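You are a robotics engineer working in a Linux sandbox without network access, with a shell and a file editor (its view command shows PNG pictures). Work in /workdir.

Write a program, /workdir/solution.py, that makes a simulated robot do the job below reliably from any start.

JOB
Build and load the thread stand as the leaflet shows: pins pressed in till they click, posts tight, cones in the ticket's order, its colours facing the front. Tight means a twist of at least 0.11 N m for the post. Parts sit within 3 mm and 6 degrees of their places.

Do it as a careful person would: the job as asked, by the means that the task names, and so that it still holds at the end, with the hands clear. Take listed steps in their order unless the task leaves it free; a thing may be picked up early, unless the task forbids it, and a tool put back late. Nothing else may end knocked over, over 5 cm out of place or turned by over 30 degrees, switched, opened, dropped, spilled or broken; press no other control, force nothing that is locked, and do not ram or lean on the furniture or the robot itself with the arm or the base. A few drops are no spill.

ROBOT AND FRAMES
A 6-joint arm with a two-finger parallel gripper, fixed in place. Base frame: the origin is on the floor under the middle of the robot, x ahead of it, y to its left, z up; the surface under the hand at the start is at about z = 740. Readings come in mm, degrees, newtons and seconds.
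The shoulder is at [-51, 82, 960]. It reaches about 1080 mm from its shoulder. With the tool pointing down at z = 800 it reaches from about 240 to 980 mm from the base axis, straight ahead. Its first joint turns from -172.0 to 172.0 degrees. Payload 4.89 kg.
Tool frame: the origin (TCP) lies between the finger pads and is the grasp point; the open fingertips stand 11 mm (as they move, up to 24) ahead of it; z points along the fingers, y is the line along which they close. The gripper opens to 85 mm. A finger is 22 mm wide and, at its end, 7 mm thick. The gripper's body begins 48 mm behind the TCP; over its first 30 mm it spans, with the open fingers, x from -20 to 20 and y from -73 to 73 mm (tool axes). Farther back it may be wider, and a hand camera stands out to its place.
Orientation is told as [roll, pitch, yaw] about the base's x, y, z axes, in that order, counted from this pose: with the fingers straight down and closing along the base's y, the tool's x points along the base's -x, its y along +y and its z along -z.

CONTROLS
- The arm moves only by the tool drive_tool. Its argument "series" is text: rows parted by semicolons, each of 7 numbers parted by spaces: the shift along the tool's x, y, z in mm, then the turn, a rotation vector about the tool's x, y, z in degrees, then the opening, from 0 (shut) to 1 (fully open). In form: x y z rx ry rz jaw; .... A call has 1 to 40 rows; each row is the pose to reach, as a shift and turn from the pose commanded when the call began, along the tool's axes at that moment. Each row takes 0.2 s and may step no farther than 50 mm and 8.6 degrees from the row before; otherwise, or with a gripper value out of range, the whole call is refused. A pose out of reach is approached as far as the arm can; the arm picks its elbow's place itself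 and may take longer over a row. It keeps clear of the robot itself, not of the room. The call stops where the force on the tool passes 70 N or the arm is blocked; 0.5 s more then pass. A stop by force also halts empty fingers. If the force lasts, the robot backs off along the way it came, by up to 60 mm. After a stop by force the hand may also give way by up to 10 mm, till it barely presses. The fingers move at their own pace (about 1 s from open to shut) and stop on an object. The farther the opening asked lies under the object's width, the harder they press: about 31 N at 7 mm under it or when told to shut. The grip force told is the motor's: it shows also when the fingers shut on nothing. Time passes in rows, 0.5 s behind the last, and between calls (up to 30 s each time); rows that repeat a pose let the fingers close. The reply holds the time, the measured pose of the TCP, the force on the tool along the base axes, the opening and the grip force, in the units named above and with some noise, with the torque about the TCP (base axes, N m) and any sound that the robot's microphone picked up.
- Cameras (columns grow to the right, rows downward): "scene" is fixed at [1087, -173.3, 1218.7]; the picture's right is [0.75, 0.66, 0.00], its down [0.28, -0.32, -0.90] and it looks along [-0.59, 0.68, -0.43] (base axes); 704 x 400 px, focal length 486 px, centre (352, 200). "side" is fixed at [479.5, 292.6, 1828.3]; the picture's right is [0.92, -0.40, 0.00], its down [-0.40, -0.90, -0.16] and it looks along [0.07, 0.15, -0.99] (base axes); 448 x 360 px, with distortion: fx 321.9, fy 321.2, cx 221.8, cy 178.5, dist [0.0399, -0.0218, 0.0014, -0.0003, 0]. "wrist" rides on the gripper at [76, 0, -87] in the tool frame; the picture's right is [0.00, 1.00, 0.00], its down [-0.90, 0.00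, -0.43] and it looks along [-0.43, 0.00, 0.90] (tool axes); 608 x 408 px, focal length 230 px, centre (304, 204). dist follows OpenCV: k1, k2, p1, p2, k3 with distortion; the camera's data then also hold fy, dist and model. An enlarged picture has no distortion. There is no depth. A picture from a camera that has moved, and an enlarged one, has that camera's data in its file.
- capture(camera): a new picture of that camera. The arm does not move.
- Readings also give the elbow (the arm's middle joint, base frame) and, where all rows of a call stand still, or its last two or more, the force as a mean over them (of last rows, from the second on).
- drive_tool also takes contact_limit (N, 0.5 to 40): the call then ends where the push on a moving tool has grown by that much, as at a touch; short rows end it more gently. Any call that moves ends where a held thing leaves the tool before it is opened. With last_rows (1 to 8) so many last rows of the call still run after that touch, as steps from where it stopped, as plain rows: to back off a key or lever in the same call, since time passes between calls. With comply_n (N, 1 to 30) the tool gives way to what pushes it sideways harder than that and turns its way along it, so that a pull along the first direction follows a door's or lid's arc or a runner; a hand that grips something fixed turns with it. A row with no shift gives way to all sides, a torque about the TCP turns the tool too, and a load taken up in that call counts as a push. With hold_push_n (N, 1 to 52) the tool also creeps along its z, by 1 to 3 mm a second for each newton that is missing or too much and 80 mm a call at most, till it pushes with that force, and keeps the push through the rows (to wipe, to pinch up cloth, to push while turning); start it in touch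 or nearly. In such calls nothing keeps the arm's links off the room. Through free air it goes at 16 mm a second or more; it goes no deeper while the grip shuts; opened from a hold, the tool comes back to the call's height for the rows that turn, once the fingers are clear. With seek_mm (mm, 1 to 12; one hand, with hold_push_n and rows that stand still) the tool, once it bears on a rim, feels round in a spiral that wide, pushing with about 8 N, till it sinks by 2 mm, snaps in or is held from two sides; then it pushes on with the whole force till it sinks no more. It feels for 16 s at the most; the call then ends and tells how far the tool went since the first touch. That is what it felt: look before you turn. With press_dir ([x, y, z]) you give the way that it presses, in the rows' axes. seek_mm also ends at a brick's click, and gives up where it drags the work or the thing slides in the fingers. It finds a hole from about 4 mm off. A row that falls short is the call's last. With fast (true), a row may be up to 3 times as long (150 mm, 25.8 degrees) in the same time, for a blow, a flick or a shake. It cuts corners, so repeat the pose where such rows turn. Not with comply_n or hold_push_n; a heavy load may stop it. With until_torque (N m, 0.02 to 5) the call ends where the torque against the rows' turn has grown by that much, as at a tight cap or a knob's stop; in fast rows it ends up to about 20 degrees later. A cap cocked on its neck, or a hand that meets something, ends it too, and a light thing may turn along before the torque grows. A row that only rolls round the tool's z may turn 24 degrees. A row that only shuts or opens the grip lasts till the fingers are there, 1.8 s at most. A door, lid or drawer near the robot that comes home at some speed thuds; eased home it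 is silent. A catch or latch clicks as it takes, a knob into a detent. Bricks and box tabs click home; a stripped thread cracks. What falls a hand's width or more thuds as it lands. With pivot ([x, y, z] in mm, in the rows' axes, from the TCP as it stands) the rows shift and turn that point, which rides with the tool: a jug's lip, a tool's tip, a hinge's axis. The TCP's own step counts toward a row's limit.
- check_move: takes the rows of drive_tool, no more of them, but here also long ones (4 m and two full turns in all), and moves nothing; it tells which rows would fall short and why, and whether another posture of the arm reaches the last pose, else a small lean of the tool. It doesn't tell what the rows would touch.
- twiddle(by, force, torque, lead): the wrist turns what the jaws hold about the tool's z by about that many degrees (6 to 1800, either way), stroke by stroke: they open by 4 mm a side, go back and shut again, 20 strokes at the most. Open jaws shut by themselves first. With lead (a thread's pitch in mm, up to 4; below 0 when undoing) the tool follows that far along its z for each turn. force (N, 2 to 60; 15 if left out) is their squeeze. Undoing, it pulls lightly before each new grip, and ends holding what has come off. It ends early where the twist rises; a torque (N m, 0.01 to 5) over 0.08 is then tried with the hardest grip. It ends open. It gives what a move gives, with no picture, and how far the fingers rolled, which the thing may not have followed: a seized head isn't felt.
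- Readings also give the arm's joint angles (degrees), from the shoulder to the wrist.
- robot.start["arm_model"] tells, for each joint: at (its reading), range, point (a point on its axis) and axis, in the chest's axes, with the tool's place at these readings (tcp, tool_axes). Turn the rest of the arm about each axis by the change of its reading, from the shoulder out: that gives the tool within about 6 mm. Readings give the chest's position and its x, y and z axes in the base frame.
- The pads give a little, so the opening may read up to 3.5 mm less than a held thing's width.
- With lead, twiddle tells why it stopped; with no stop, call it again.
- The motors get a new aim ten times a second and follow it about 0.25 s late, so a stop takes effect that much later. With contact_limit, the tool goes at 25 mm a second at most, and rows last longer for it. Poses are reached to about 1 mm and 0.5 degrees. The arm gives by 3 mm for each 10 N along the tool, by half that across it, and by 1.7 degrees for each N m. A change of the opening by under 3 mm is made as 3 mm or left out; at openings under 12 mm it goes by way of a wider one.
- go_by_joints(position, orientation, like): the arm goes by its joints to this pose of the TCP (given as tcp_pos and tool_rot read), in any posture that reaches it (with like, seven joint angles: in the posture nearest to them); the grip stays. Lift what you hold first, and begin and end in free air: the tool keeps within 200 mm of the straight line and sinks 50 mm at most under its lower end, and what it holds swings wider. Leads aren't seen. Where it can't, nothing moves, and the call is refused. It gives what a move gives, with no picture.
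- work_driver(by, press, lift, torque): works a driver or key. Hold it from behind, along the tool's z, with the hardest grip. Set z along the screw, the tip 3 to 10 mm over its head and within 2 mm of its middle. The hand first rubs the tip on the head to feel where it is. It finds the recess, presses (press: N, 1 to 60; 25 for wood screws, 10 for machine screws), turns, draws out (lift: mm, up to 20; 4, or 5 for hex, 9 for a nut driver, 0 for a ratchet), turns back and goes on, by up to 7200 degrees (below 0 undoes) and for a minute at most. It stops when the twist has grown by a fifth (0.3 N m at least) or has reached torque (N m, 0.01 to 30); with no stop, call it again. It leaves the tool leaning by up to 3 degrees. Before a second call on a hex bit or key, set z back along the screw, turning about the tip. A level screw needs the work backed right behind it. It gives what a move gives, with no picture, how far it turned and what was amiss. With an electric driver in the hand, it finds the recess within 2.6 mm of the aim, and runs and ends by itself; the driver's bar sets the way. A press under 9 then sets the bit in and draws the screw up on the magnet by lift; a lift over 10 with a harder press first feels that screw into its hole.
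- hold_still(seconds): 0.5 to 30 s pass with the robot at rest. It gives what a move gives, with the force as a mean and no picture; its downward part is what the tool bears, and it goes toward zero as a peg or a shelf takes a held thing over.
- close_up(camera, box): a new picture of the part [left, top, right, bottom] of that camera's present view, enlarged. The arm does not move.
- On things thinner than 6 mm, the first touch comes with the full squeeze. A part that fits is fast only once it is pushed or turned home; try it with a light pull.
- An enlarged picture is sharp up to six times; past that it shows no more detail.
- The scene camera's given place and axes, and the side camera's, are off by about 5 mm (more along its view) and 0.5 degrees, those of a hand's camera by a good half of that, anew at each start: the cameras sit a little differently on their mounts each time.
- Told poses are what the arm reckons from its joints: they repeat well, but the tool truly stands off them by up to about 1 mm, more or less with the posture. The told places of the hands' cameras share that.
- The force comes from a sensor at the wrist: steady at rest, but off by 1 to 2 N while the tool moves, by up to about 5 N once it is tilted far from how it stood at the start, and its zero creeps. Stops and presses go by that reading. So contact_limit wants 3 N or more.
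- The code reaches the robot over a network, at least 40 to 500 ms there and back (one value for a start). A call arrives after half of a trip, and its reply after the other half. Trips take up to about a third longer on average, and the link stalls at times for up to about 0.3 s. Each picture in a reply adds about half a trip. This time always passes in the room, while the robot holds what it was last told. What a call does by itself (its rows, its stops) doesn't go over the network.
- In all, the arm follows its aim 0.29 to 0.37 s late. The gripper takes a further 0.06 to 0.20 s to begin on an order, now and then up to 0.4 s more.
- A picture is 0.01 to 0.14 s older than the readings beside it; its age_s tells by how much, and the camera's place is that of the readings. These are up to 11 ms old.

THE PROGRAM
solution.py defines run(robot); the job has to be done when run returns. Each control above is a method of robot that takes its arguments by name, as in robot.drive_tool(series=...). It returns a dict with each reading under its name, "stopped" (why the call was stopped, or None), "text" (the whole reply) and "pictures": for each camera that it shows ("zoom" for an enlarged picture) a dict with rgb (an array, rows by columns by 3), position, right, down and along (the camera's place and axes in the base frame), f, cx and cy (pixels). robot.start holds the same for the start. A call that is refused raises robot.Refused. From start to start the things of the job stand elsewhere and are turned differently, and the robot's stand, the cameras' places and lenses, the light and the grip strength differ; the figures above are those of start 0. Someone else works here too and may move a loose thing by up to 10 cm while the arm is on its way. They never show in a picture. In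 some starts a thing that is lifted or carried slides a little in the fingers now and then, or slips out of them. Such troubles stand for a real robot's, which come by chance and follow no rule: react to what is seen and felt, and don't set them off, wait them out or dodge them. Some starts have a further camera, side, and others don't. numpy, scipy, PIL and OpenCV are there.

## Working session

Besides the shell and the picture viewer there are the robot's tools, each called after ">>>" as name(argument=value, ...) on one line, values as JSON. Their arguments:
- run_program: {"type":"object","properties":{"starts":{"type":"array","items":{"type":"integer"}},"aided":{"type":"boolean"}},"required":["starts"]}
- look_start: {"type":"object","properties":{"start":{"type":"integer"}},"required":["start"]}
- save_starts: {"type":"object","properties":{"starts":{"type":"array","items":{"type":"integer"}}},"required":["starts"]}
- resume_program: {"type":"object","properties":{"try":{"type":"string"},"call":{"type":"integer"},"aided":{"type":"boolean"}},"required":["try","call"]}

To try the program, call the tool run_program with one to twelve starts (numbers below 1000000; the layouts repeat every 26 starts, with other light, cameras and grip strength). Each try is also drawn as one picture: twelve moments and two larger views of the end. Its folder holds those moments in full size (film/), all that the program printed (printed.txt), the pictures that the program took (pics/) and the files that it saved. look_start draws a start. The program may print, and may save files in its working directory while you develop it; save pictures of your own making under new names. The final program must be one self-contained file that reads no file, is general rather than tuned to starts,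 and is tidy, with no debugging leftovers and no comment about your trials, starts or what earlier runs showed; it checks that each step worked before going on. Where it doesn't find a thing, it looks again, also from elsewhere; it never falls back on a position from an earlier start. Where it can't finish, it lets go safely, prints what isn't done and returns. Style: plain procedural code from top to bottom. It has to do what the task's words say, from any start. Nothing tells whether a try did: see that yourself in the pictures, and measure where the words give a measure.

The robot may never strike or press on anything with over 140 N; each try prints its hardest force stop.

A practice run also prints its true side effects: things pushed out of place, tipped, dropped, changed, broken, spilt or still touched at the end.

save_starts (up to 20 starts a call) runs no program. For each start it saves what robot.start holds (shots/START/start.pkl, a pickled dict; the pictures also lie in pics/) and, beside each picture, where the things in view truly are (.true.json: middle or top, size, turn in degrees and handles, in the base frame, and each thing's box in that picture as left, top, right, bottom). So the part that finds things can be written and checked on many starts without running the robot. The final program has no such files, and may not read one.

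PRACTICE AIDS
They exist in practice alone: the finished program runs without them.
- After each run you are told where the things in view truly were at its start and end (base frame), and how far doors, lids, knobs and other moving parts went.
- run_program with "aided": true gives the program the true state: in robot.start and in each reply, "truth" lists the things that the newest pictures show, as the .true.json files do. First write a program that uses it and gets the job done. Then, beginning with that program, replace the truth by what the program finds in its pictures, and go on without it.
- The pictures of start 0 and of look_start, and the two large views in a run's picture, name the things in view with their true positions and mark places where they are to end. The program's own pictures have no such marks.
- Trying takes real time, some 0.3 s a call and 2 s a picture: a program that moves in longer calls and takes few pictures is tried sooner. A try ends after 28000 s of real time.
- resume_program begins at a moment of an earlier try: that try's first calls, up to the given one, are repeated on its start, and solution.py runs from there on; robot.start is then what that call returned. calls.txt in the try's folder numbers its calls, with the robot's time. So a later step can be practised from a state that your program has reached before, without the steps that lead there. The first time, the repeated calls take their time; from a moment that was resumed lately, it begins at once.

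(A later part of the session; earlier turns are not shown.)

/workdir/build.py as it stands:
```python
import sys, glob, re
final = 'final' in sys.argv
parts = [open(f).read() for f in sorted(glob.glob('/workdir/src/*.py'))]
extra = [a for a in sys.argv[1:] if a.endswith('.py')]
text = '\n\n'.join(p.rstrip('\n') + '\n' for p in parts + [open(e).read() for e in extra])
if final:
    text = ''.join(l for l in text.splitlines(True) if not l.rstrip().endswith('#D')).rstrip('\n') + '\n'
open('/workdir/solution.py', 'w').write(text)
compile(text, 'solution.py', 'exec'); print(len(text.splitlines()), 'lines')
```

```bash
cd /workdir && cat src/i_steps.py
```

```text
# ---------------------------------------------------------------- putting a part in its place

def bring(goal):
    """Carries the held part to just above its goal and gives the hand's pose at the goal."""
    kind = state.held["kind"]
    for _ in range(3):
        _, home = plan_place(kind, state.held["pose"], state.reply["grip_width"], base_pose() @ goal)
        if home is None:
            raise Trouble(f"the hand has no room at the {kind}'s place")
        dbg("place", kind, wrap(unfold(home)[3] - base_yaw()))  #D
        travel(raised(home, GRIPS[kind].entry))
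        if not check_base(wide_picture()):
            return home
    raise Trouble("the base does not stay in its place")


def let_go(goal):
    part, state.held = state.held, None
    state.things.append(dict(part, on=one("base"), pose=goal))
    set_opening(release_opening(part["kind"], state.reply["grip_width"]))
    state.aim = hand_now()


def placed_part(kind, goal):
    return next((part for part in installed(kind) if apart(part["pose"], goal) < 1), None)


def reject(kind, goal, why):
    """Gives up a part as placed, so that it is looked for and taken again."""
    withdraw(45)
    lose(placed_part(kind, goal), base_pose() @ goal)
    raise Trouble(why)


def pat(kind, goal):
    """Lays the fingertips on a placed part's top. Gives the hand's pose for a part that is fully home."""
    opening = 15.0 if kind == "seat" else 0.0
    top = apply(base_pose() @ goal, (0, 0, height_of(kind) + finger_length(opening) - 1))
    options = [hand_pose(top, base_yaw() + angle) for angle in range(0, 360, 30)]
    _, home = best_of([(min(clearance(column(pose, 60), hand_beads(opening), [placed_part(kind, goal)]), 12)
                        - abs(wrap(unfold(pose)[3] - base_yaw())) / 60, pose) for pose in options if reachable(pose)] or [(0, options[0])])
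    travel(raised(home, 62 if kind in ("seat", "cone") else 25), opening)
    if not feel(raised(home, -5), 4.0, 2.0):
        reject(kind, goal, f"the {kind} is not in its place")
    dbg("pat", kind, height_over(home))  #D
    return home


def put_pin(goal):
    """Tells whether the pin clicked."""
    home = bring(goal)
    hole = base_pose() @ goal @ shift(z=12)
    seen, score = fit(close_picture(hole[:3, 3], 20), hole_edges, hole, 4, 0, 0.6)
    dbg("hole", score, (inverse(hole) @ seen)[:2, 3])  #D
    if score > 0.7:
        home = seen @ inverse(hole) @ home
    move(raised(home, 36))
    state.sounds = []
    feel(raised(home, -4), 8.0, 2.0)
    dbg("touch", height_over(home), untwist(inverse(home) @ hand_now())[:2])  #D
    for force in (26 if swing_to_stand(state.held["pose"]) < 30 else 15, 2):
        if not clicked():
            drive([state.aim] * 12, hold_push_n=force, press_dir=list(-state.aim[2, :3]))
            dbg("pushed", force, height_over(home), (hand_now() - home)[:2, 3], state.reply["force"], state.sounds)  #D
    let_go(goal)
    withdraw(55)
    return clicked()


def clicked():
    return any("snap" in sound or "click" in sound for sound in state.sounds)


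def press_pin(kind, goal):
    """Presses a pin home by its top. The arm gives outward under load, so it aims a little inward."""
    home = pat(kind, goal)
    if height_over(home) > 10.8:
        reject(kind, goal, "the pin is not in its hole")
    state.sounds = []
    for force in (25.0, 40.0):
        if not clicked():
            feel(shift(*3 * unit(FIRST_AXIS - home[:2, 3]), -16) @ home, force, 1.0)
            dbg("pressed", height_over(home), state.reply["force"], state.sounds)  #D
    if not clicked() and height_over(home) > 1.5:
        reject(kind, goal, "the pin did not go home")
    withdraw(30)


def put_post(goal):
    """Stands the post on its stud, where the thread begins."""
    home = bring(raised(goal, 5))
    feel(raised(home, -6), 4.0, 2.0)
    dbg("touch", height_over(home), untwist(inverse(home) @ hand_now())[:2])  #D
    if height_over(home) < -3:
        raise Trouble("the post missed its stud")
    let_go(goal)
    return False


def screw_post(kind, goal):
    grasp = grasp_pose(kind, base_pose() @ raised(goal, 5), unfold(state.aim)[3], 0)
    if height_over(grasp) > 40:
        travel(raised(grasp, GRIPS[kind].rise), GRIPS[kind].open)
    feel(grasp, 5.0)
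    set_opening(0.0)
    if abs(state.reply["grip_width"] - GRIPS[kind].width) > 3.5:
        set_opening(GRIPS[kind].open)
        reject(kind, goal, "the post does not stand on its stud")
    for _ in range(3):
        tight = "torque asked" in (call("twiddle", by=1800, lead=1.25, torque=0.2)["stopped"] or "")
        dbg("screwed", state.reply["text"].splitlines()[-3:])  #D
        if tight:
            break
    state.aim = hand_now()
    set_opening(GRIPS[kind].loose)
    if not tight:
        reject(kind, goal, "the post did not take its thread")
    withdraw(55)
    if abs(height_over(pat(kind, goal))) > 2.5:
        raise Failure("a post is tight, but not fully down")
    withdraw(25)


def slip_on(goal):
    """Lowers a seat, a cone or the rail over what holds it. Tells whether it was felt to arrive."""
    kind = state.held["kind"]
    home = bring(goal)
    feel(raised(home, -4), 4.0, 3.0)
    height = height_over(home)
    dbg("touch", height, untwist(inverse(home) @ hand_now())[:2], state.reply["force"])  #D
    if height > (14 if kind == "rail" else 35):
        raise Trouble(f"the {kind} met something on its way down")
    let_go(goal)
    withdraw(50)
    return abs(height) < 2


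def check_home(kind, goal):
    home = pat(kind, goal)
    if height_over(home) > 2:
        feel(raised(home, -8), 15.0, 1.0)
    if abs(height_over(home)) > 2.5:
        reject(kind, goal, f"the {kind} is not fully home")
    withdraw(45)


def put_ticket(goal):
    """Feels for the slot's rim, then lets the ticket in. A hand above it leans forward, to keep clear of the rail."""
    held, leans = state.held["pose"], swing_to_stand(state.held["pose"]) < 25

    def hand_for(height, tilt, along=0.0, back=0.0):
        return base_pose() @ goal @ shift(0, back, height) @ turn(x=tilt * leans) @ shift(z=along) @ inverse(held)

    def enters(back):
        move(hand_for(18, 17, 0, back), 5.0)
        for height, tilt in ((13, 15), (9, 12), (6, 8), (-2, 3.5)):
            touched = feel(hand_for(height, tilt, 0, back), 4.0, 1.5)
            dbg("ticket", height, touched, back, untwist(inverse(base_pose() @ goal) @ hand_now() @ held), state.reply["force"])  #D
            if touched:
                break
        return (inverse(base_pose() @ goal) @ hand_now() @ held)[2, 3] < SLOT_DEPTH - 1.5

    travel(hand_for(SLOT_DEPTH, 18, 34, -35))
    check_base(wide_picture())
    try:
        move(hand_for(SLOT_DEPTH, 18, 34, -4), 10.0)
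        feel(hand_for(SLOT_DEPTH, 18, -2, -4), 3.5, 2.0)
        slid = (inverse(hand_for(SLOT_DEPTH, 18, 0, -4) @ held) @ hand_now() @ held)[2, 3]
        dbg("ticket slid", slid)  #D
        held = held @ shift(z=-slid * (slid > 1))
        move(hand_for(SLOT_DEPTH, 18, 8, -4), 5.0)
        if not any(enters(back) for back in (0, -1.5, 1.5, -3, 3)):
            raise Trouble("the ticket missed its slot")
        let_go(goal)
        move(hand_for(0, 7))
        set_opening(max(28, state.opening))
        glide([hand_for(*step) for step in ((1, 10), (2, 12), (7, 15), (15, 18), (22, 20))])
    finally:
        move(hand_for(30, 20), 10.0)
        move(hand_for(30, 20, 0, -70), 10.0)
    return False


def front_picture(pose):
    """Looks at the front of a ticket that stands at this pose."""
    options = [hand_pose(apply(pose, (0, -130, 300)), heading(pose[:2, 1]) + twisted) @ shift(*-CAMERA[:3, 3]) for twisted in (0, 60, -60, 90, -90)]
    hover(next(filter(reachable, options), options[0]))
    return close_picture(apply(pose, brick(24, 1, 21, 27)), 25)


def straighten_ticket(foot, lean):
    """Lowers the fingers over the ticket's top and nudges it a little past upright, which centres its foot in the slot."""
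    top = 1 - 48 * np.sin(np.radians(lean))
    paths = [[foot @ shift(0, back, height) @ turn(x=30) @ hand_pose((0, 0, finger_length(20)), yaw)
              for back, height in ((-45, 70), (top, 62), (top, 39), (1.8 + 8.8 * np.sign(lean), 39), (2, 39), (2, 62))] for yaw in (0, 180)]
    room, path = best_of([(clearance(path, hand_beads(20), [one("ticket")]), path) for path in paths if all(map(reachable, path))])
    dbg("straighten", room)  #D
    if room < 3:
        raise Failure("the ticket leans in its slot, and the hand has no room to straighten it")
    before, above, around, pushed, eased, lifted = path
    travel(before, 20.0)
    move(above, 10.0)
    if not feel(around):
        feel(pushed, 4.0, 1.0)
        move(eased, 5.0)
    move(lifted, 10.0)
    move(before, 10.0)


def find_print(pic, place):
    """The pose of a ticket that stands about here and shows the known colours; None if there is none."""
    seen = max((refine([pic], print_edges, place @ turn(x=lean), (3, 3, 0.3, 20, 0, 2), 2.0) for lean in (-5, 0, 5, 10)),
               key=lambda pose: match(pic, print_edges, pose))
    dbg("print", untwist(inverse(place) @ seen), match(pic, print_edges, seen), dbg_err("ticket", seen))  #D
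    return seen if match(pic, print_edges, seen) > 0.6 and apart(seen, place) < 5 and in_order(patch_colours(pic, seen)) else None


def check_ticket(kind, goal):
    """Makes sure that the ticket shows its colours, and that it does not use up the slot's play by leaning."""
    for _ in range(5):
        place = base_pose() @ goal
        seen = find_print(front_picture(place), place)
        if seen is None:
            reject(kind, goal, "the ticket does not show its colours in the slot")
        offset = untwist(inverse(place) @ seen)
        if abs(offset[3]) < 4.5:
            return
        straighten_ticket(place @ shift(*offset[:2]), offset[3])
    raise Failure("the ticket leans in its slot")


# ---------------------------------------------------------------- the leaflet's steps

# The parts in their order, with their places on the base. The ticket goes in close by the rail, which is then checked again.
STEPS = [("pin", [shift(x, 0, -12) for x in HOLES[::-1]]), ("post", [shift(x) for x in STUDS[::-1]]),
         ("seat", [shift(x) for x in HOLES]), ("cone", [shift(x, 0, 5) for x in HOLES]),
         ("rail", [shift(z=149)]), ("ticket", [shift(y=SLOT)]), ("rail", [shift(z=149)])]

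# kind: how it is put in its place, and how it is made sure of if that did not show
METHODS = {"pin": (put_pin, press_pin), "post": (put_post, screw_post), "seat": (slip_on, check_home),
           "cone": (slip_on, check_home), "rail": (slip_on, check_home), "ticket": (put_ticket, check_ticket)}


def read_ticket():
    """Notes the ticket's four colours from left to right, and which side is its front."""
    ticket = one("ticket")
    if pose_of(ticket)[:3, 1] @ base_pose()[:3, 1] < 0:
        ticket["pose"] = ticket["pose"] @ turn(z=180)
    for attempt in range(6):
        take_stock([look_down(pose_of(ticket)[:3, 3], base_yaw() + 15 * attempt, 1010)], LOOSE)
        pic = front_picture(pose_of(ticket))
        state.order = patch_colours(pic, pose_of(ticket))
        if state.order is not None and find_print(pic, pose_of(ticket)) is not None:
            return
        ticket["pose"] = ticket["pose"] @ turn(z=180)
    raise Failure("the ticket could not be read")


def next_part(kind):
    """The nearest waiting part; of the cones, the one with the ticket's next colour."""
    parts = waiting(kind)
    if not parts:
        raise Failure(f"no {kind} is left")
    if kind == "cone":
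        offset = np.mean([cone["colour"] for cone in installed(kind) + parts], axis=0) - np.mean(state.order, axis=0)  #D
        dbg("cones", np.array([np.linalg.norm(cone["colour"] - state.order[4 - len(parts)] - offset) for cone in parts], float))  #D
        return parts[pair_up(state.order[-len(parts):], [cone["colour"] for cone in parts])[0]]
    return min(parts, key=lambda part: np.hypot(*(pose_of(part)[:2, 3] - FIRST_AXIS)))


def stands_at(part, pose):
    offset = inverse(pose) @ pose_of(part)
    if part["kind"] == "ticket":
        return np.linalg.norm(offset[:3, 3]) < 8 and np.linalg.norm(untwist(offset)[3:]) < 20
    return np.hypot(*offset[:2, 3]) < 3 and -3 < offset[2, 3] < 8.5 and tilt_of(offset) < 3


def fetch(kind, goal):
    """Takes the next part, or the lost one. Tells whether it is then ready for its place, or in it already."""
    if state.lost:
        part = find_lost()
        if stands_at(part, base_pose() @ goal):
            part.update(on=one("base"), pose=goal)
            return True
        for rack in (shift(z=8), shift(z=8) @ turn(z=180)):
            if kind == "ticket" and stands_at(part, pose_of(one("stand")) @ rack):
                part.update(on=one("stand"), pose=rack)
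    else:
        twisted = state.dice.uniform(-40, 40) if state.setbacks else 0
        take_stock([look_down(pose_of(next_part(kind))[:3, 3], base_yaw() + twisted, 1010)], LOOSE)
        part = next_part(kind)
    plan = plan_grasp(part, base_pose() @ goal) if tilt_of(pose_of(part)) < 0.1 else None
    if plan is None:
        return take_fallen(part, base_pose() @ goal)
    take_upright(part, *plan)
    return True


def fit_part(kind, goal):
    """Gets one part from the bench into its place, and tries anew after a setback."""
    put, make_sure = METHODS[kind]
    state.setbacks = 0
    for _ in range(16):
        dbg_state(kind, goal)  #D
        try:
            if state.held:
                set_down()
            if placed_part(kind, goal) or fetch(kind, goal):
                if not (state.held and put(goal)):
                    make_sure(kind, goal)
                return
        except Trouble as trouble:
            print("Trying again:", trouble)
            dbg("TROUBLE", trouble)  #D
            state.setbacks += 1
    raise Failure(f"the {kind} could not be put in its place")


def check_cones():
    pic = look_down(base_pose()[:3, 3], base_yaw())
    plan_view(pic, TABLE)
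    fits = [fit(pic, cone_edges, pose_of(cone), 3) for cone in installed("cone")]
    dbg("check cones", np.array([score for _, score in fits], float), pair_up(state.order, [thread_colour(pic, pose) for pose, _ in fits]))  #D
    if min(score for _, score in fits) < 0.4 or not in_order([thread_colour(pic, pose) for pose, _ in fits]):
        raise Failure("the cones do not stand in the ticket's order")


def stand_clear():
    """Sets down what the hand still holds and raises it."""
    try:
        if state.held:
            set_down()
        travel(within_reach(raised(state.aim, max(0.0, 1080 - state.aim[2, 3]))), 85.0)
    except (Trouble, Failure) as trouble:
        print("The hand could not be cleared:", trouble)


def run(robot):
    state.robot, state.reply, state.sounds = robot, robot.start, []
    state.aim, state.opening, state.mount = hand_now(), 85.0, np.eye(4)
    state.shoulder = robot.start["chest position"][2]
    state.things, state.held, state.lost = [], None, None
    state.dice, state.setbacks = np.random.default_rng(0), 0
    steps = list(STEPS)
    try:
        get_bearings()
        while steps:
            kind, goals = steps[0]
            if kind == "cone":
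                read_ticket()
            for goal in goals:
                fit_part(kind, goal)
            if kind == "cone":
                check_cones()
            steps.pop(0)
        print("Done.")
    except (Trouble, Failure) as trouble:
        print(f"Not done: {', '.join(kind + 's' * (len(goals) > 1) for kind, goals in steps[:-1] or steps)} ({trouble}).")
        dbg("FAILED", trouble)  #D
    finally:  #D
        dbg_save()  #D
    stand_clear()
```

```bash
cd /workdir && python3 build.py final && python3 dev/lint.py; cp solution.py dev/final_4.py; grep -n "dbg\|#D" solution.py | head
```

```text
1982 lines
unused top ['run'] dups []
base_edges unused  undefined {'SLOT'} shadows 
lathe unused  undefined {'profile'} shadows 
arm_beads unused  undefined {'FOREARM', 'UPPER_ARM'} shadows 
reachable unused  undefined {'MOST_STRETCH'} shadows 
within_reach unused  undefined {'MOST_STRETCH'} shadows 
call unused  undefined {'arguments'} shadows 
drive unused  undefined {'options'} shadows 
put_ticket unused  undefined {'SLOT_DEPTH'} shadows 
long []
[]
```

```bash
cd /workdir && cat src/a_core.py src/d_world.py src/f_survey.py | grep -v '#D$'
```

```text
"""Builds and loads the thread stand: pins, posts, cone seats, cones, guide rail, ticket."""
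import itertools
from types import SimpleNamespace

import cv2
import numpy as np
from scipy.optimize import least_squares, linear_sum_assignment
from scipy.spatial.transform import Rotation

TABLE = 740.0

# What the program knows: the robot's last reply and aim, the camera's mount, the things.
state = SimpleNamespace()


class Trouble(Exception):
    """A step did not work out, but may be tried again."""


class Failure(Exception):
    """The job cannot be finished."""


# ---------------------------------------------------------------- poses (4 x 4, mm)

def shift(x=0.0, y=0.0, z=0.0):
    pose = np.eye(4)
    pose[:3, 3] = x, y, z
    return pose


def turn(x=0.0, y=0.0, z=0.0):
    pose = np.eye(4)
    pose[:3, :3] = Rotation.from_rotvec([x, y, z], degrees=True).as_matrix()
    return pose


def twist(six):
    return shift(*six[:3]) @ turn(*six[3:])


def untwist(pose):
    return np.r_[pose[:3, 3], Rotation.from_matrix(pose[:3, :3]).as_rotvec(degrees=True)]


def raised(pose, by):
    return shift(z=by) @ pose


def inverse(pose):
    return np.linalg.inv(pose)


def apply(pose, points):
    return np.asarray(points, float) @ pose[:3, :3].T + pose[:3, 3]


def heading(vector):
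    return np.degrees(np.arctan2(vector[1], vector[0]))


def wrap(angle):
    return (angle + 180) % 360 - 180


def apart(a, b):
    return np.hypot(*(a[:2, 3] - b[:2, 3]))


def tilt_of(pose):
    return np.degrees(np.arccos(np.clip(pose[2, 2], -1, 1)))


def unit(vector):
    return vector / max(np.linalg.norm(vector), 1e-9)


# ---------------------------------------------------------------- pictures

def develop(shot, mount):
    told = shift(*shot["position"])
    told[:3, :3] = np.column_stack([shot["right"], shot["down"], shot["along"]])
    return dict(told=told, eye=told @ mount, f=shot["f"], centre=np.array([shot["cx"], shot["cy"]]) - 0.5,
                log=np.log(shot["rgb"].astype(np.float32) + 20), clear=np.ones(shot["rgb"].shape[:2], np.float32))


def project(pic, points):
    local = apply(inverse(pic["eye"]), points)
    return pic["centre"] + pic["f"] * local[..., :2] / np.maximum(local[..., 2:], 1.0)


def sample(image, pixels):
    """The image at these pixels; NaN outside of it."""
    grid = pixels.reshape(-1, pixels.shape[-2], 2).astype(np.float32)
    values = np.concatenate([cv2.remap(image, grid[i:i + 30000], None, cv2.INTER_LINEAR, borderValue=(np.nan,) * 3)
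                             for i in range(0, len(grid), 30000)])
    return values.reshape(pixels.shape[:-1] + image.shape[2:])


# ---------------------------------------------------------------- edge models
# A model is an array of edge samples: point, tangent, and by how much the log colour
# on the tangent's left (the inside of a ring or outline) exceeds that on its right.
# A contrast of zero stands for an edge of either sense, as on shiny metal.

def edge_rows(points, tangents, contrast):
    return np.hstack([points, np.broadcast_to(tangents, points.shape), np.broadcast_to(contrast, points.shape)])


def line(a, b, contrast, count=8):
    a, b = np.array(a, float), np.array(b, float)
    return edge_rows(a + np.outer((np.arange(count) + 0.5) / count, b - a), (b - a) / np.linalg.norm(b - a), contrast)


def ring(radius, z, contrast, count=20, x=0.0, y=0.0, facing=0.0, span=360.0):
    a = np.radians(facing + span * ((np.arange(count) + 0.5) / count - 0.5))
    points = np.column_stack([x + radius * np.cos(a), y + radius * np.sin(a), 0 * a + z])
    return edge_rows(points, np.column_stack([-np.sin(a), np.cos(a), 0 * a]), contrast)


def flanks(eye, r0, z0, r1, z1, contrast, count=8, x=0.0, y=0.0):
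    """The two sides of an upright round body, as seen from eye."""
    facing = np.arctan2(eye[1] - y, eye[0] - x)
    level = r0 + (r1 - r0) * (eye[2] - z0) / (z1 - z0)
    spread = np.arccos(np.clip(level / max(np.hypot(eye[0] - x, eye[1] - y), 1.0), -0.9, 0.9))
    ends = [[(x + r * np.cos(a), y + r * np.sin(a), z) for r, z in ((r0, z0), (r1, z1))]
            for a in (facing + spread, facing - spread)]
    return np.vstack([line(*ends[0], contrast, count), line(*ends[1][::-1], contrast, count)])


def outline(eye, x0, x1, y0, y1, top, foot, contrast, pitch=10.0):
    """A box's outline: sides that face the eye count at the height foot, the others at top."""
    sides = [((x0, y0), (x1, y0), eye[1] < y0), ((x1, y0), (x1, y1), eye[0] > x1),
             ((x1, y1), (x0, y1), eye[1] > y1), ((x0, y1), (x0, y0), eye[0] < x0)]
    return np.vstack([line((*a, foot if near else top), (*b, foot if near else top), contrast,
                           int(np.clip(np.hypot(b[0] - a[0], b[1] - a[1]) / pitch, 6, 16))) for a, b, near in sides])


def moved_model(model, pose):
    """The model of a thing that stands at this pose in another frame."""
    def edges(eye):
        rows = model(apply(inverse(pose), eye))
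        return np.hstack([apply(pose, rows[:, :3]), rows[:, 3:6] @ pose[:3, :3].T, rows[:, 6:]])
    return edges


def lay_out(pic, model, pose):
    """A model's points, their pixels, the edges' normals in the picture, and the contrasts."""
    rows = model(apply(inverse(pose), pic["eye"][:3, 3]))
    pixels = project(pic, apply(pose, rows[:, :3]))
    along = project(pic, apply(pose, rows[:, :3] + 0.1 * rows[:, 3:6])) - pixels
    normals = along[:, ::-1] * [1, -1] / np.maximum(np.linalg.norm(along, axis=1, keepdims=True), 1e-9)
    return rows[:, :3], pixels, normals, rows[:, 6:]


def strength(image, pixels, normals, contrast, width):
    """The colour step across each edge sample, as a share of the step expected."""
    step = np.nan_to_num(sample(image, pixels + width * normals) - sample(image, pixels - width * normals))
    size = (contrast ** 2).sum(-1)
    return np.where(size > 0, (step * contrast).sum(-1) / np.maximum(size, 1e-9), np.linalg.norm(step, axis=-1) / 0.2)


def agreement(image, pixels, normals, contrast, width):
    return np.clip(strength(image, pixels, normals, contrast, width), -1, 1)


def pixel_size(pic, pose):
    return max(apply(inverse(pic["eye"]), pose[:3, 3])[2], 60.0) / pic["f"]


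def search(pic, model, pose, reach, swing=0.0, step=1.0):
    """The best match among poses up to reach mm and swing degrees from this one, in its own plane."""
    width = max(1.2, step / pixel_size(pic, pose))
    image = cv2.GaussianBlur(pic["log"], (0, 0), 0.5 * width)
    ticks = np.arange(-reach, reach + step / 2, step)
    offsets = np.array([(x, y, 0) for x in ticks for y in ticks])
    extent = np.linalg.norm(lay_out(pic, model, pose)[0][:, :2], axis=1).max()
    best = (-1.0, pose)
    for angle in np.linspace(-swing, swing, 1 + 2 * int(np.ceil(np.radians(swing) * extent / step / 1.5))):
        turned = pose @ turn(z=angle)
        points, _, normals, contrast = lay_out(pic, model, turned)
        scores = agreement(image, project(pic, apply(turned, points + offsets[:, None])), normals, contrast, width).mean(1)
        if scores.max() > best[0]:
            best = (scores.max(), turned @ shift(*offsets[scores.argmax()]))
    return best[1], best[0]


def snap(pic, model, pose, reach):
    """Model points with the edge pixels found within reach mm of them, their normals and weights."""
    points, pixels, normals, contrast = lay_out(pic, model, pose)
    half = max(2.0, reach / pixel_size(pic, pose))
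    ticks = np.arange(-half, half + 0.1, 0.25)
    image = cv2.GaussianBlur(pic["log"], (0, 0), 0.8)
    slope = strength(image, pixels + ticks[:, None, None] * normals, normals, contrast, 1.0)
    peak = slope.argmax(0)
    weights = np.clip(slope.max(0) * 1.5, 0, 1) * (peak > 0) * (peak < len(ticks) - 1) * (sample(pic["clear"], pixels) > 0.5)
    return points, pixels + ticks[peak, None] * normals, normals, weights


def refine(pics, model, pose, slack, reach=1.5):
    """Fit a pose to the edges. slack: how far it may shift and turn along its own six axes."""
    slack = np.array(slack, float)
    free = np.flatnonzero(slack)
    change = np.zeros(6)

    def misfit(values):
        change[free] = values
        moved = pose @ twist(change)
        return np.concatenate([weights * ((project(pic, apply(moved, points)) - pixels) * normals).sum(1)
                               for pic, (points, pixels, normals, weights) in zip(pics, found)] + [values / slack[free]])

    for near in (reach, reach / 2, reach / 3):
        found = [snap(pic, model, pose @ twist(change), near) for pic in pics]
        change[free] = least_squares(misfit, change[free].copy(), loss="soft_l1", f_scale=0.5).x
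    return pose @ twist(change)


def match(pic, model, pose, hidden=0.3):
    """The share of a model's edges that the picture shows at this pose; hidden ones count less."""
    _, pixels, normals, contrast = lay_out(pic, model, pose)
    width = max(1.5, 0.6 / pixel_size(pic, pose))
    shown = sample(pic["clear"], pixels) > 0.5
    scores = agreement(cv2.GaussianBlur(pic["log"], (0, 0), 0.5 * width), pixels, normals, contrast, width)
    return scores[shown].sum() / (shown.sum() + hidden * (~shown).sum())


def fit(pic, model, pose, reach, swing=0.0, step=1.0, hidden=0.3):
    pose, _ = search(pic, model, pose, reach, swing, step)
    pose = refine([pic], model, pose, (5, 5, 0, 0, 0, swing), 1.5 * step)
    return pose, match(pic, model, pose, hidden)
# ---------------------------------------------------------------- the things as known, and the room they leave
# A thing is a dict: its kind, what it is on (None for the table), and its pose there.

def rod(radius, z0, z1, x=0.0):
    return shift(x=x, z=(z0 + z1) / 2), (radius, radius, (z1 - z0) / 2), radius


def block(half_x, half_y, z0, z1, y=0.0):
    return shift(y=y, z=(z0 + z1) / 2), (half_x, half_y, (z1 - z0) / 2), 0.0


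SOLIDS = {"base": [block(170, 49, -20, 0, -9), block(36, 7, 0, 14, SLOT), rod(4, 0, 12, STUDS[0]), rod(4, 0, 12, STUDS[1])],
          "leaflet": [(turn(x=-LEAFLET_LEAN) @ shift(0, 21, 12), (216, 21, 14), 0.0),
                      (turn(x=-LEAFLET_LEAN) @ shift(0, 20, 163), (217, 22, 139), 0.0), block(217, 70, 0, 90, 125)],
          "holder": [block(100, 52, 0, 26)],
          "stand": [block(40, 20, 0, 8), block(36, 7, 0, 22)],
          "ticket": [block(30, 1, 0, 48)],
          "rail": [block(163, 11, 0, 12)],
          "pin": [rod(6, 0, 69)],
          "post": [rod(7, 0, 150), rod(11, 132, 149), rod(4, 149, 165)],
          "seat": [rod(22, 0, 5), rod(12.5, 0, 22)],
          "cone": [rod(23.5, 0, 8), rod(22, 0, 35), rod(20, 0, 73), rod(9, 0, 85)]}


def height_of(kind):
    return max(place[2, 3] + half[2] for place, half, _ in SOLIDS[kind])


def pose_of(thing):
    return thing["pose"] if thing["on"] is None else pose_of(thing["on"]) @ thing["pose"]


def one(kind):
    return next((thing for thing in state.things if thing["kind"] == kind), None)


def installed(kind):
    return [thing for thing in state.things if thing["kind"] == kind and thing["on"] is one("base")]


def waiting(kind):
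    return [thing for thing in state.things if thing["kind"] == kind and thing["on"] is not one("base")]


def forget(thing):
    state.things = [other for other in state.things if other is not thing]


def lose(part, pose):
    """Notes that a part has to be searched for, near this pose."""
    forget(part)
    state.held, state.lost = None, dict(part, on=None, pose=pose)


def distance(solid, pose, points):
    place, half, rounding = solid
    beyond = np.abs(apply(inverse(pose @ place), points)) - half
    flat = beyond[:, :2] + rounding
    flat = np.linalg.norm(np.maximum(flat, 0), axis=1) + np.minimum(flat.max(1), 0) - rounding
    return np.hypot(np.maximum(flat, 0), np.maximum(beyond[:, 2], 0)) + np.minimum(np.maximum(flat, beyond[:, 2]), 0)


def gap_to_things(points, ignore=(), most=100.0):
    """How far these points are from the known things, up to most."""
    flat = points.reshape(-1, 3)
    low, high = flat.min(0), flat.max(0)
    gaps = np.full(len(flat), most)
    for thing in state.things:
        if not any(thing is other for other in ignore):
            for solid in SOLIDS[thing["kind"]]:
                middle = apply(pose_of(thing), solid[0][:3, 3])
                if np.linalg.norm(middle - np.clip(middle, low, high)) < np.linalg.norm(solid[1]) + most:
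                    gaps = np.minimum(gaps, distance(solid, pose_of(thing), flat))
    return gaps.reshape(points.shape[:-1])


def gap_to_all(points, ignore=(), most=100.0):
    return np.minimum(gap_to_things(points, ignore, most), points[..., 2] - TABLE)


def beads_at(pose, spheres):
    return np.column_stack([apply(pose, spheres[:, :3]), spheres[:, 3]])


def lowest(spheres):
    return (spheres[:, 2] - spheres[:, 3]).min()


def clearance(poses, spheres, ignore=(), table=TABLE - 8):
    """The least room left between the things and the arm with these spheres of the hand, at these poses."""
    spheres = np.vstack([beads_at(pose, spheres) for pose in poses] + [arm_beads(pose) for pose in poses])
    return (np.minimum(gap_to_things(spheres[:, :3], ignore), spheres[:, 2] - table) - spheres[:, 3]).min()


def moving_beads(opening):
    """The hand with what it holds."""
    if state.held is None:
        return hand_beads(opening)
    return np.vstack([hand_beads(opening), beads_at(state.held["pose"], PART_BEADS[state.held["kind"]] + [0, 0, 0, 4])])


def stands_free(new):
    """Whether a find is clear of the base, the holder and the cones, parts of which can pass for other things."""
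    others = [thing for thing in state.things if thing["kind"] not in ("base", "holder", "cone") or thing["kind"] == new["kind"]]
    return gap_to_things(raised(new["pose"], 5)[None, :3, 3], others)[0] > 5


def unlikeness(thing, new):
    """How much speaks against a known thing being this find."""
    tint = np.linalg.norm(thing["colour"] - new["colour"]) if thing["kind"] == "cone" else 0
    return apart(thing["pose"], new["pose"]) + 600 * tint - 100 * bool(thing.get("misses"))


def renew(thing, new):
    """Takes over what has been newly seen of a known thing, keeping which side is its front."""
    backward = thing["kind"] not in ("base", "leaflet") and new["pose"][:3, 0] @ thing["pose"][:3, 0] < 0
    thing.update(new, pose=new["pose"] @ turn(z=180 * backward))


def take_stock(pics, kinds):
    """Brings the known things up to date with these wide pictures. Once all are known, a find in a new place is one that has been moved."""
    for kind in kinds:
        room = KINDS[kind][0] - (len(installed(kind)) if kind != "base" else 0)
        found = []
        for new in sorted((new for pic in pics if room for new in detect(pic, kind)), key=lambda new: -new["match"]):
            if len(found) < room and stands_free(new) and all(apart(new["pose"], other["pose"]) > 30 for other in found):
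                found.append(new)
        for new in found:
            known = [thing for thing in state.things if thing["kind"] == kind and thing["on"] is None]
            same = [thing for thing in known if apart(thing["pose"], new["pose"]) <= 30]
            moved = [thing for thing in known if all(apart(thing["pose"], other["pose"]) > 30 for other in found)
                     and (thing.get("misses") or apart(thing["pose"], new["pose"]) < 160)]
            if not same and len(known) < room:
                state.things.append(new)
            elif same or moved:
                renew(min(same or moved, key=lambda thing: unlikeness(thing, new)), new)
# ---------------------------------------------------------------- getting to know the bench

def base_pose():
    return pose_of(one("base"))


def base_yaw():
    """The hand's yaw that has the camera on the base's front side."""
    return heading(base_pose()[:2, 1])


def find_base():
    """Sweeps the bench, beginning where the scene camera looks."""
    scene = state.robot.start["pictures"]["scene"]
    middle = scene["position"] + scene["along"] * (TABLE - scene["position"][2]) / scene["along"][2]
    for radius in (680, 520):
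        for offset in (0, -22, 22, -44, 44, -66):
            azimuth = np.clip(heading(middle[:2] - FIRST_AXIS) + offset, -60, 100)
            take_stock([look_down(apply(shift(*FIRST_AXIS) @ turn(z=azimuth), (radius, 0, 0)), azimuth, 1090)], ["base"])
            if one("base"):
                return
    raise Failure("the base was not found")


def missing():
    return [kind for kind in KINDS if sum(thing["kind"] == kind for thing in state.things) < KINDS[kind][0]]


def survey():
    """Looks over the bench round the base, and from further places while things are missing."""
    pics = [look_down(apply(base_pose(), (u, v, 0)), base_yaw())
            for u, v in ((0, 90), (350, 60), (330, -130), (0, -130), (-400, -130), (-380, 90))]
    take_stock(pics[:1], ["leaflet"])
    take_stock(pics, LOOSE)
    for u, v, twisted in ((-480, 240, 60), (-220, 220, -60), (-600, -20, 60), (-200, -260, 60), (200, -260, -60),
                          (520, -60, -60), (250, 200, 60), (0, 160, 90)):
        if missing():
            pics.append(look_down(apply(base_pose(), (u, v, 0)), base_yaw() + twisted, 1070))
            take_stock(pics[-1:], LOOSE + ["leaflet"] * (one("leaflet") is None))
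    if set(missing()) & set(LOOSE):
        raise Failure("not found: " + ", ".join(missing()))
    return pics


def fill_holder(pics):
    """Notes the pins and posts in the holder, and the ticket in its stand."""
    holder, stand = one("holder"), one("stand")
    holder["pose"] = max((holder["pose"] @ turn(z=way) for way in (0, 180)),
                         key=lambda pose: sum(match(pic, pin_edges, pose @ place) for pic in pics for place in HOLDER_PINS))
    state.things += [dict(kind="pin", on=holder, pose=place) for place in HOLDER_PINS]
    state.things += [dict(kind="post", on=holder, pose=place) for place in HOLDER_POSTS]
    state.things.append(dict(kind="ticket", on=stand, pose=shift(z=8)))


def calibrate():
    """Finds how the wrist camera really sits, from the base's holes seen from several sides."""
    sightings = []
    for u, height, twisted in ((-110, 190, -45), (0, 190, -90), (0, 80, -90), (0, 80, 0), (0, 300, 0), (0, 190, 90), (0, 80, 90), (110, 190, 45)):
        pose = hand_pose(apply(base_pose(), (u, 0, height)), base_yaw() + twisted)
        if not reachable(pose) or clearance([pose], hand_beads(85)) < 25:
            continue
        travel(pose, 85.0)
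        pic = close_picture(apply(base_pose(), [(x, 0, 0) for x in HOLES]), 25)
        guess, _ = search(pic, lambda eye: np.vstack([ring(3.9, -0.8, -1.5 * BRIGHT, 12, x) for x in HOLES]), base_pose(), 14, 2, 1.0)
        for x in HOLES:
            hole, score = fit(pic, hole_edges, guess @ shift(x), 3, 0, 0.6)
            if score > 0.8:
                sightings.append((pic, x, project(pic, hole[:3, 3])))
    if len(sightings) < 12:
        raise Failure("the base's holes were not seen well enough")

    def misfit(values):
        base = base_pose() @ twist([*values[6:8], 0, 0, 0, values[8]])
        errors = [(project(dict(pic, eye=pic["told"] @ twist(values[:6])), apply(base, (x, 0, 0))) - pixel) * pixel_size(pic, base)
                  for pic, x, pixel in sightings]
        return np.r_[np.concatenate(errors), values[:6] / [25, 25, 25, 3, 3, 3]]

    values = least_squares(misfit, np.zeros(9), loss="soft_l1", f_scale=0.3).x
    state.mount = twist(values[:6])
    one("base")["pose"] = base_pose() @ twist([*values[6:8], 0, 0, 0, values[8]])


def check_base(pic):
    """Makes sure of the base's place, for it stands loose. Tells whether it has been moved."""
    seen, score = max((fit(pic, base_edges, base_pose(), *effort) for effort in ((6, 1, 1.0), (100, 20, 5.0))), key=lambda option: option[1])
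    seen, score = fit(pic, base_edges, seen, 4, 1, 1.0)
    change = untwist(inverse(base_pose()) @ seen)
    moved = score > max(0.5, match(pic, base_edges, base_pose()) + 0.15) and np.hypot(*change[:2]) + 2 * abs(change[5]) > 2.5
    if moved:
        one("base")["pose"] = seen
    return moved


def get_bearings():
    find_base()
    pics = survey()
    fill_holder(pics)
    calibrate()
    for pic in pics:
        pic["eye"] = pic["told"] @ state.mount
    take_stock(pics, LOOSE)
    state.table = np.median([pic["table"] for pic in pics], axis=0)
    state.bench = cv2.convexHull(np.array([pose_of(thing)[:2, 3] for thing in state.things], np.float32))
```

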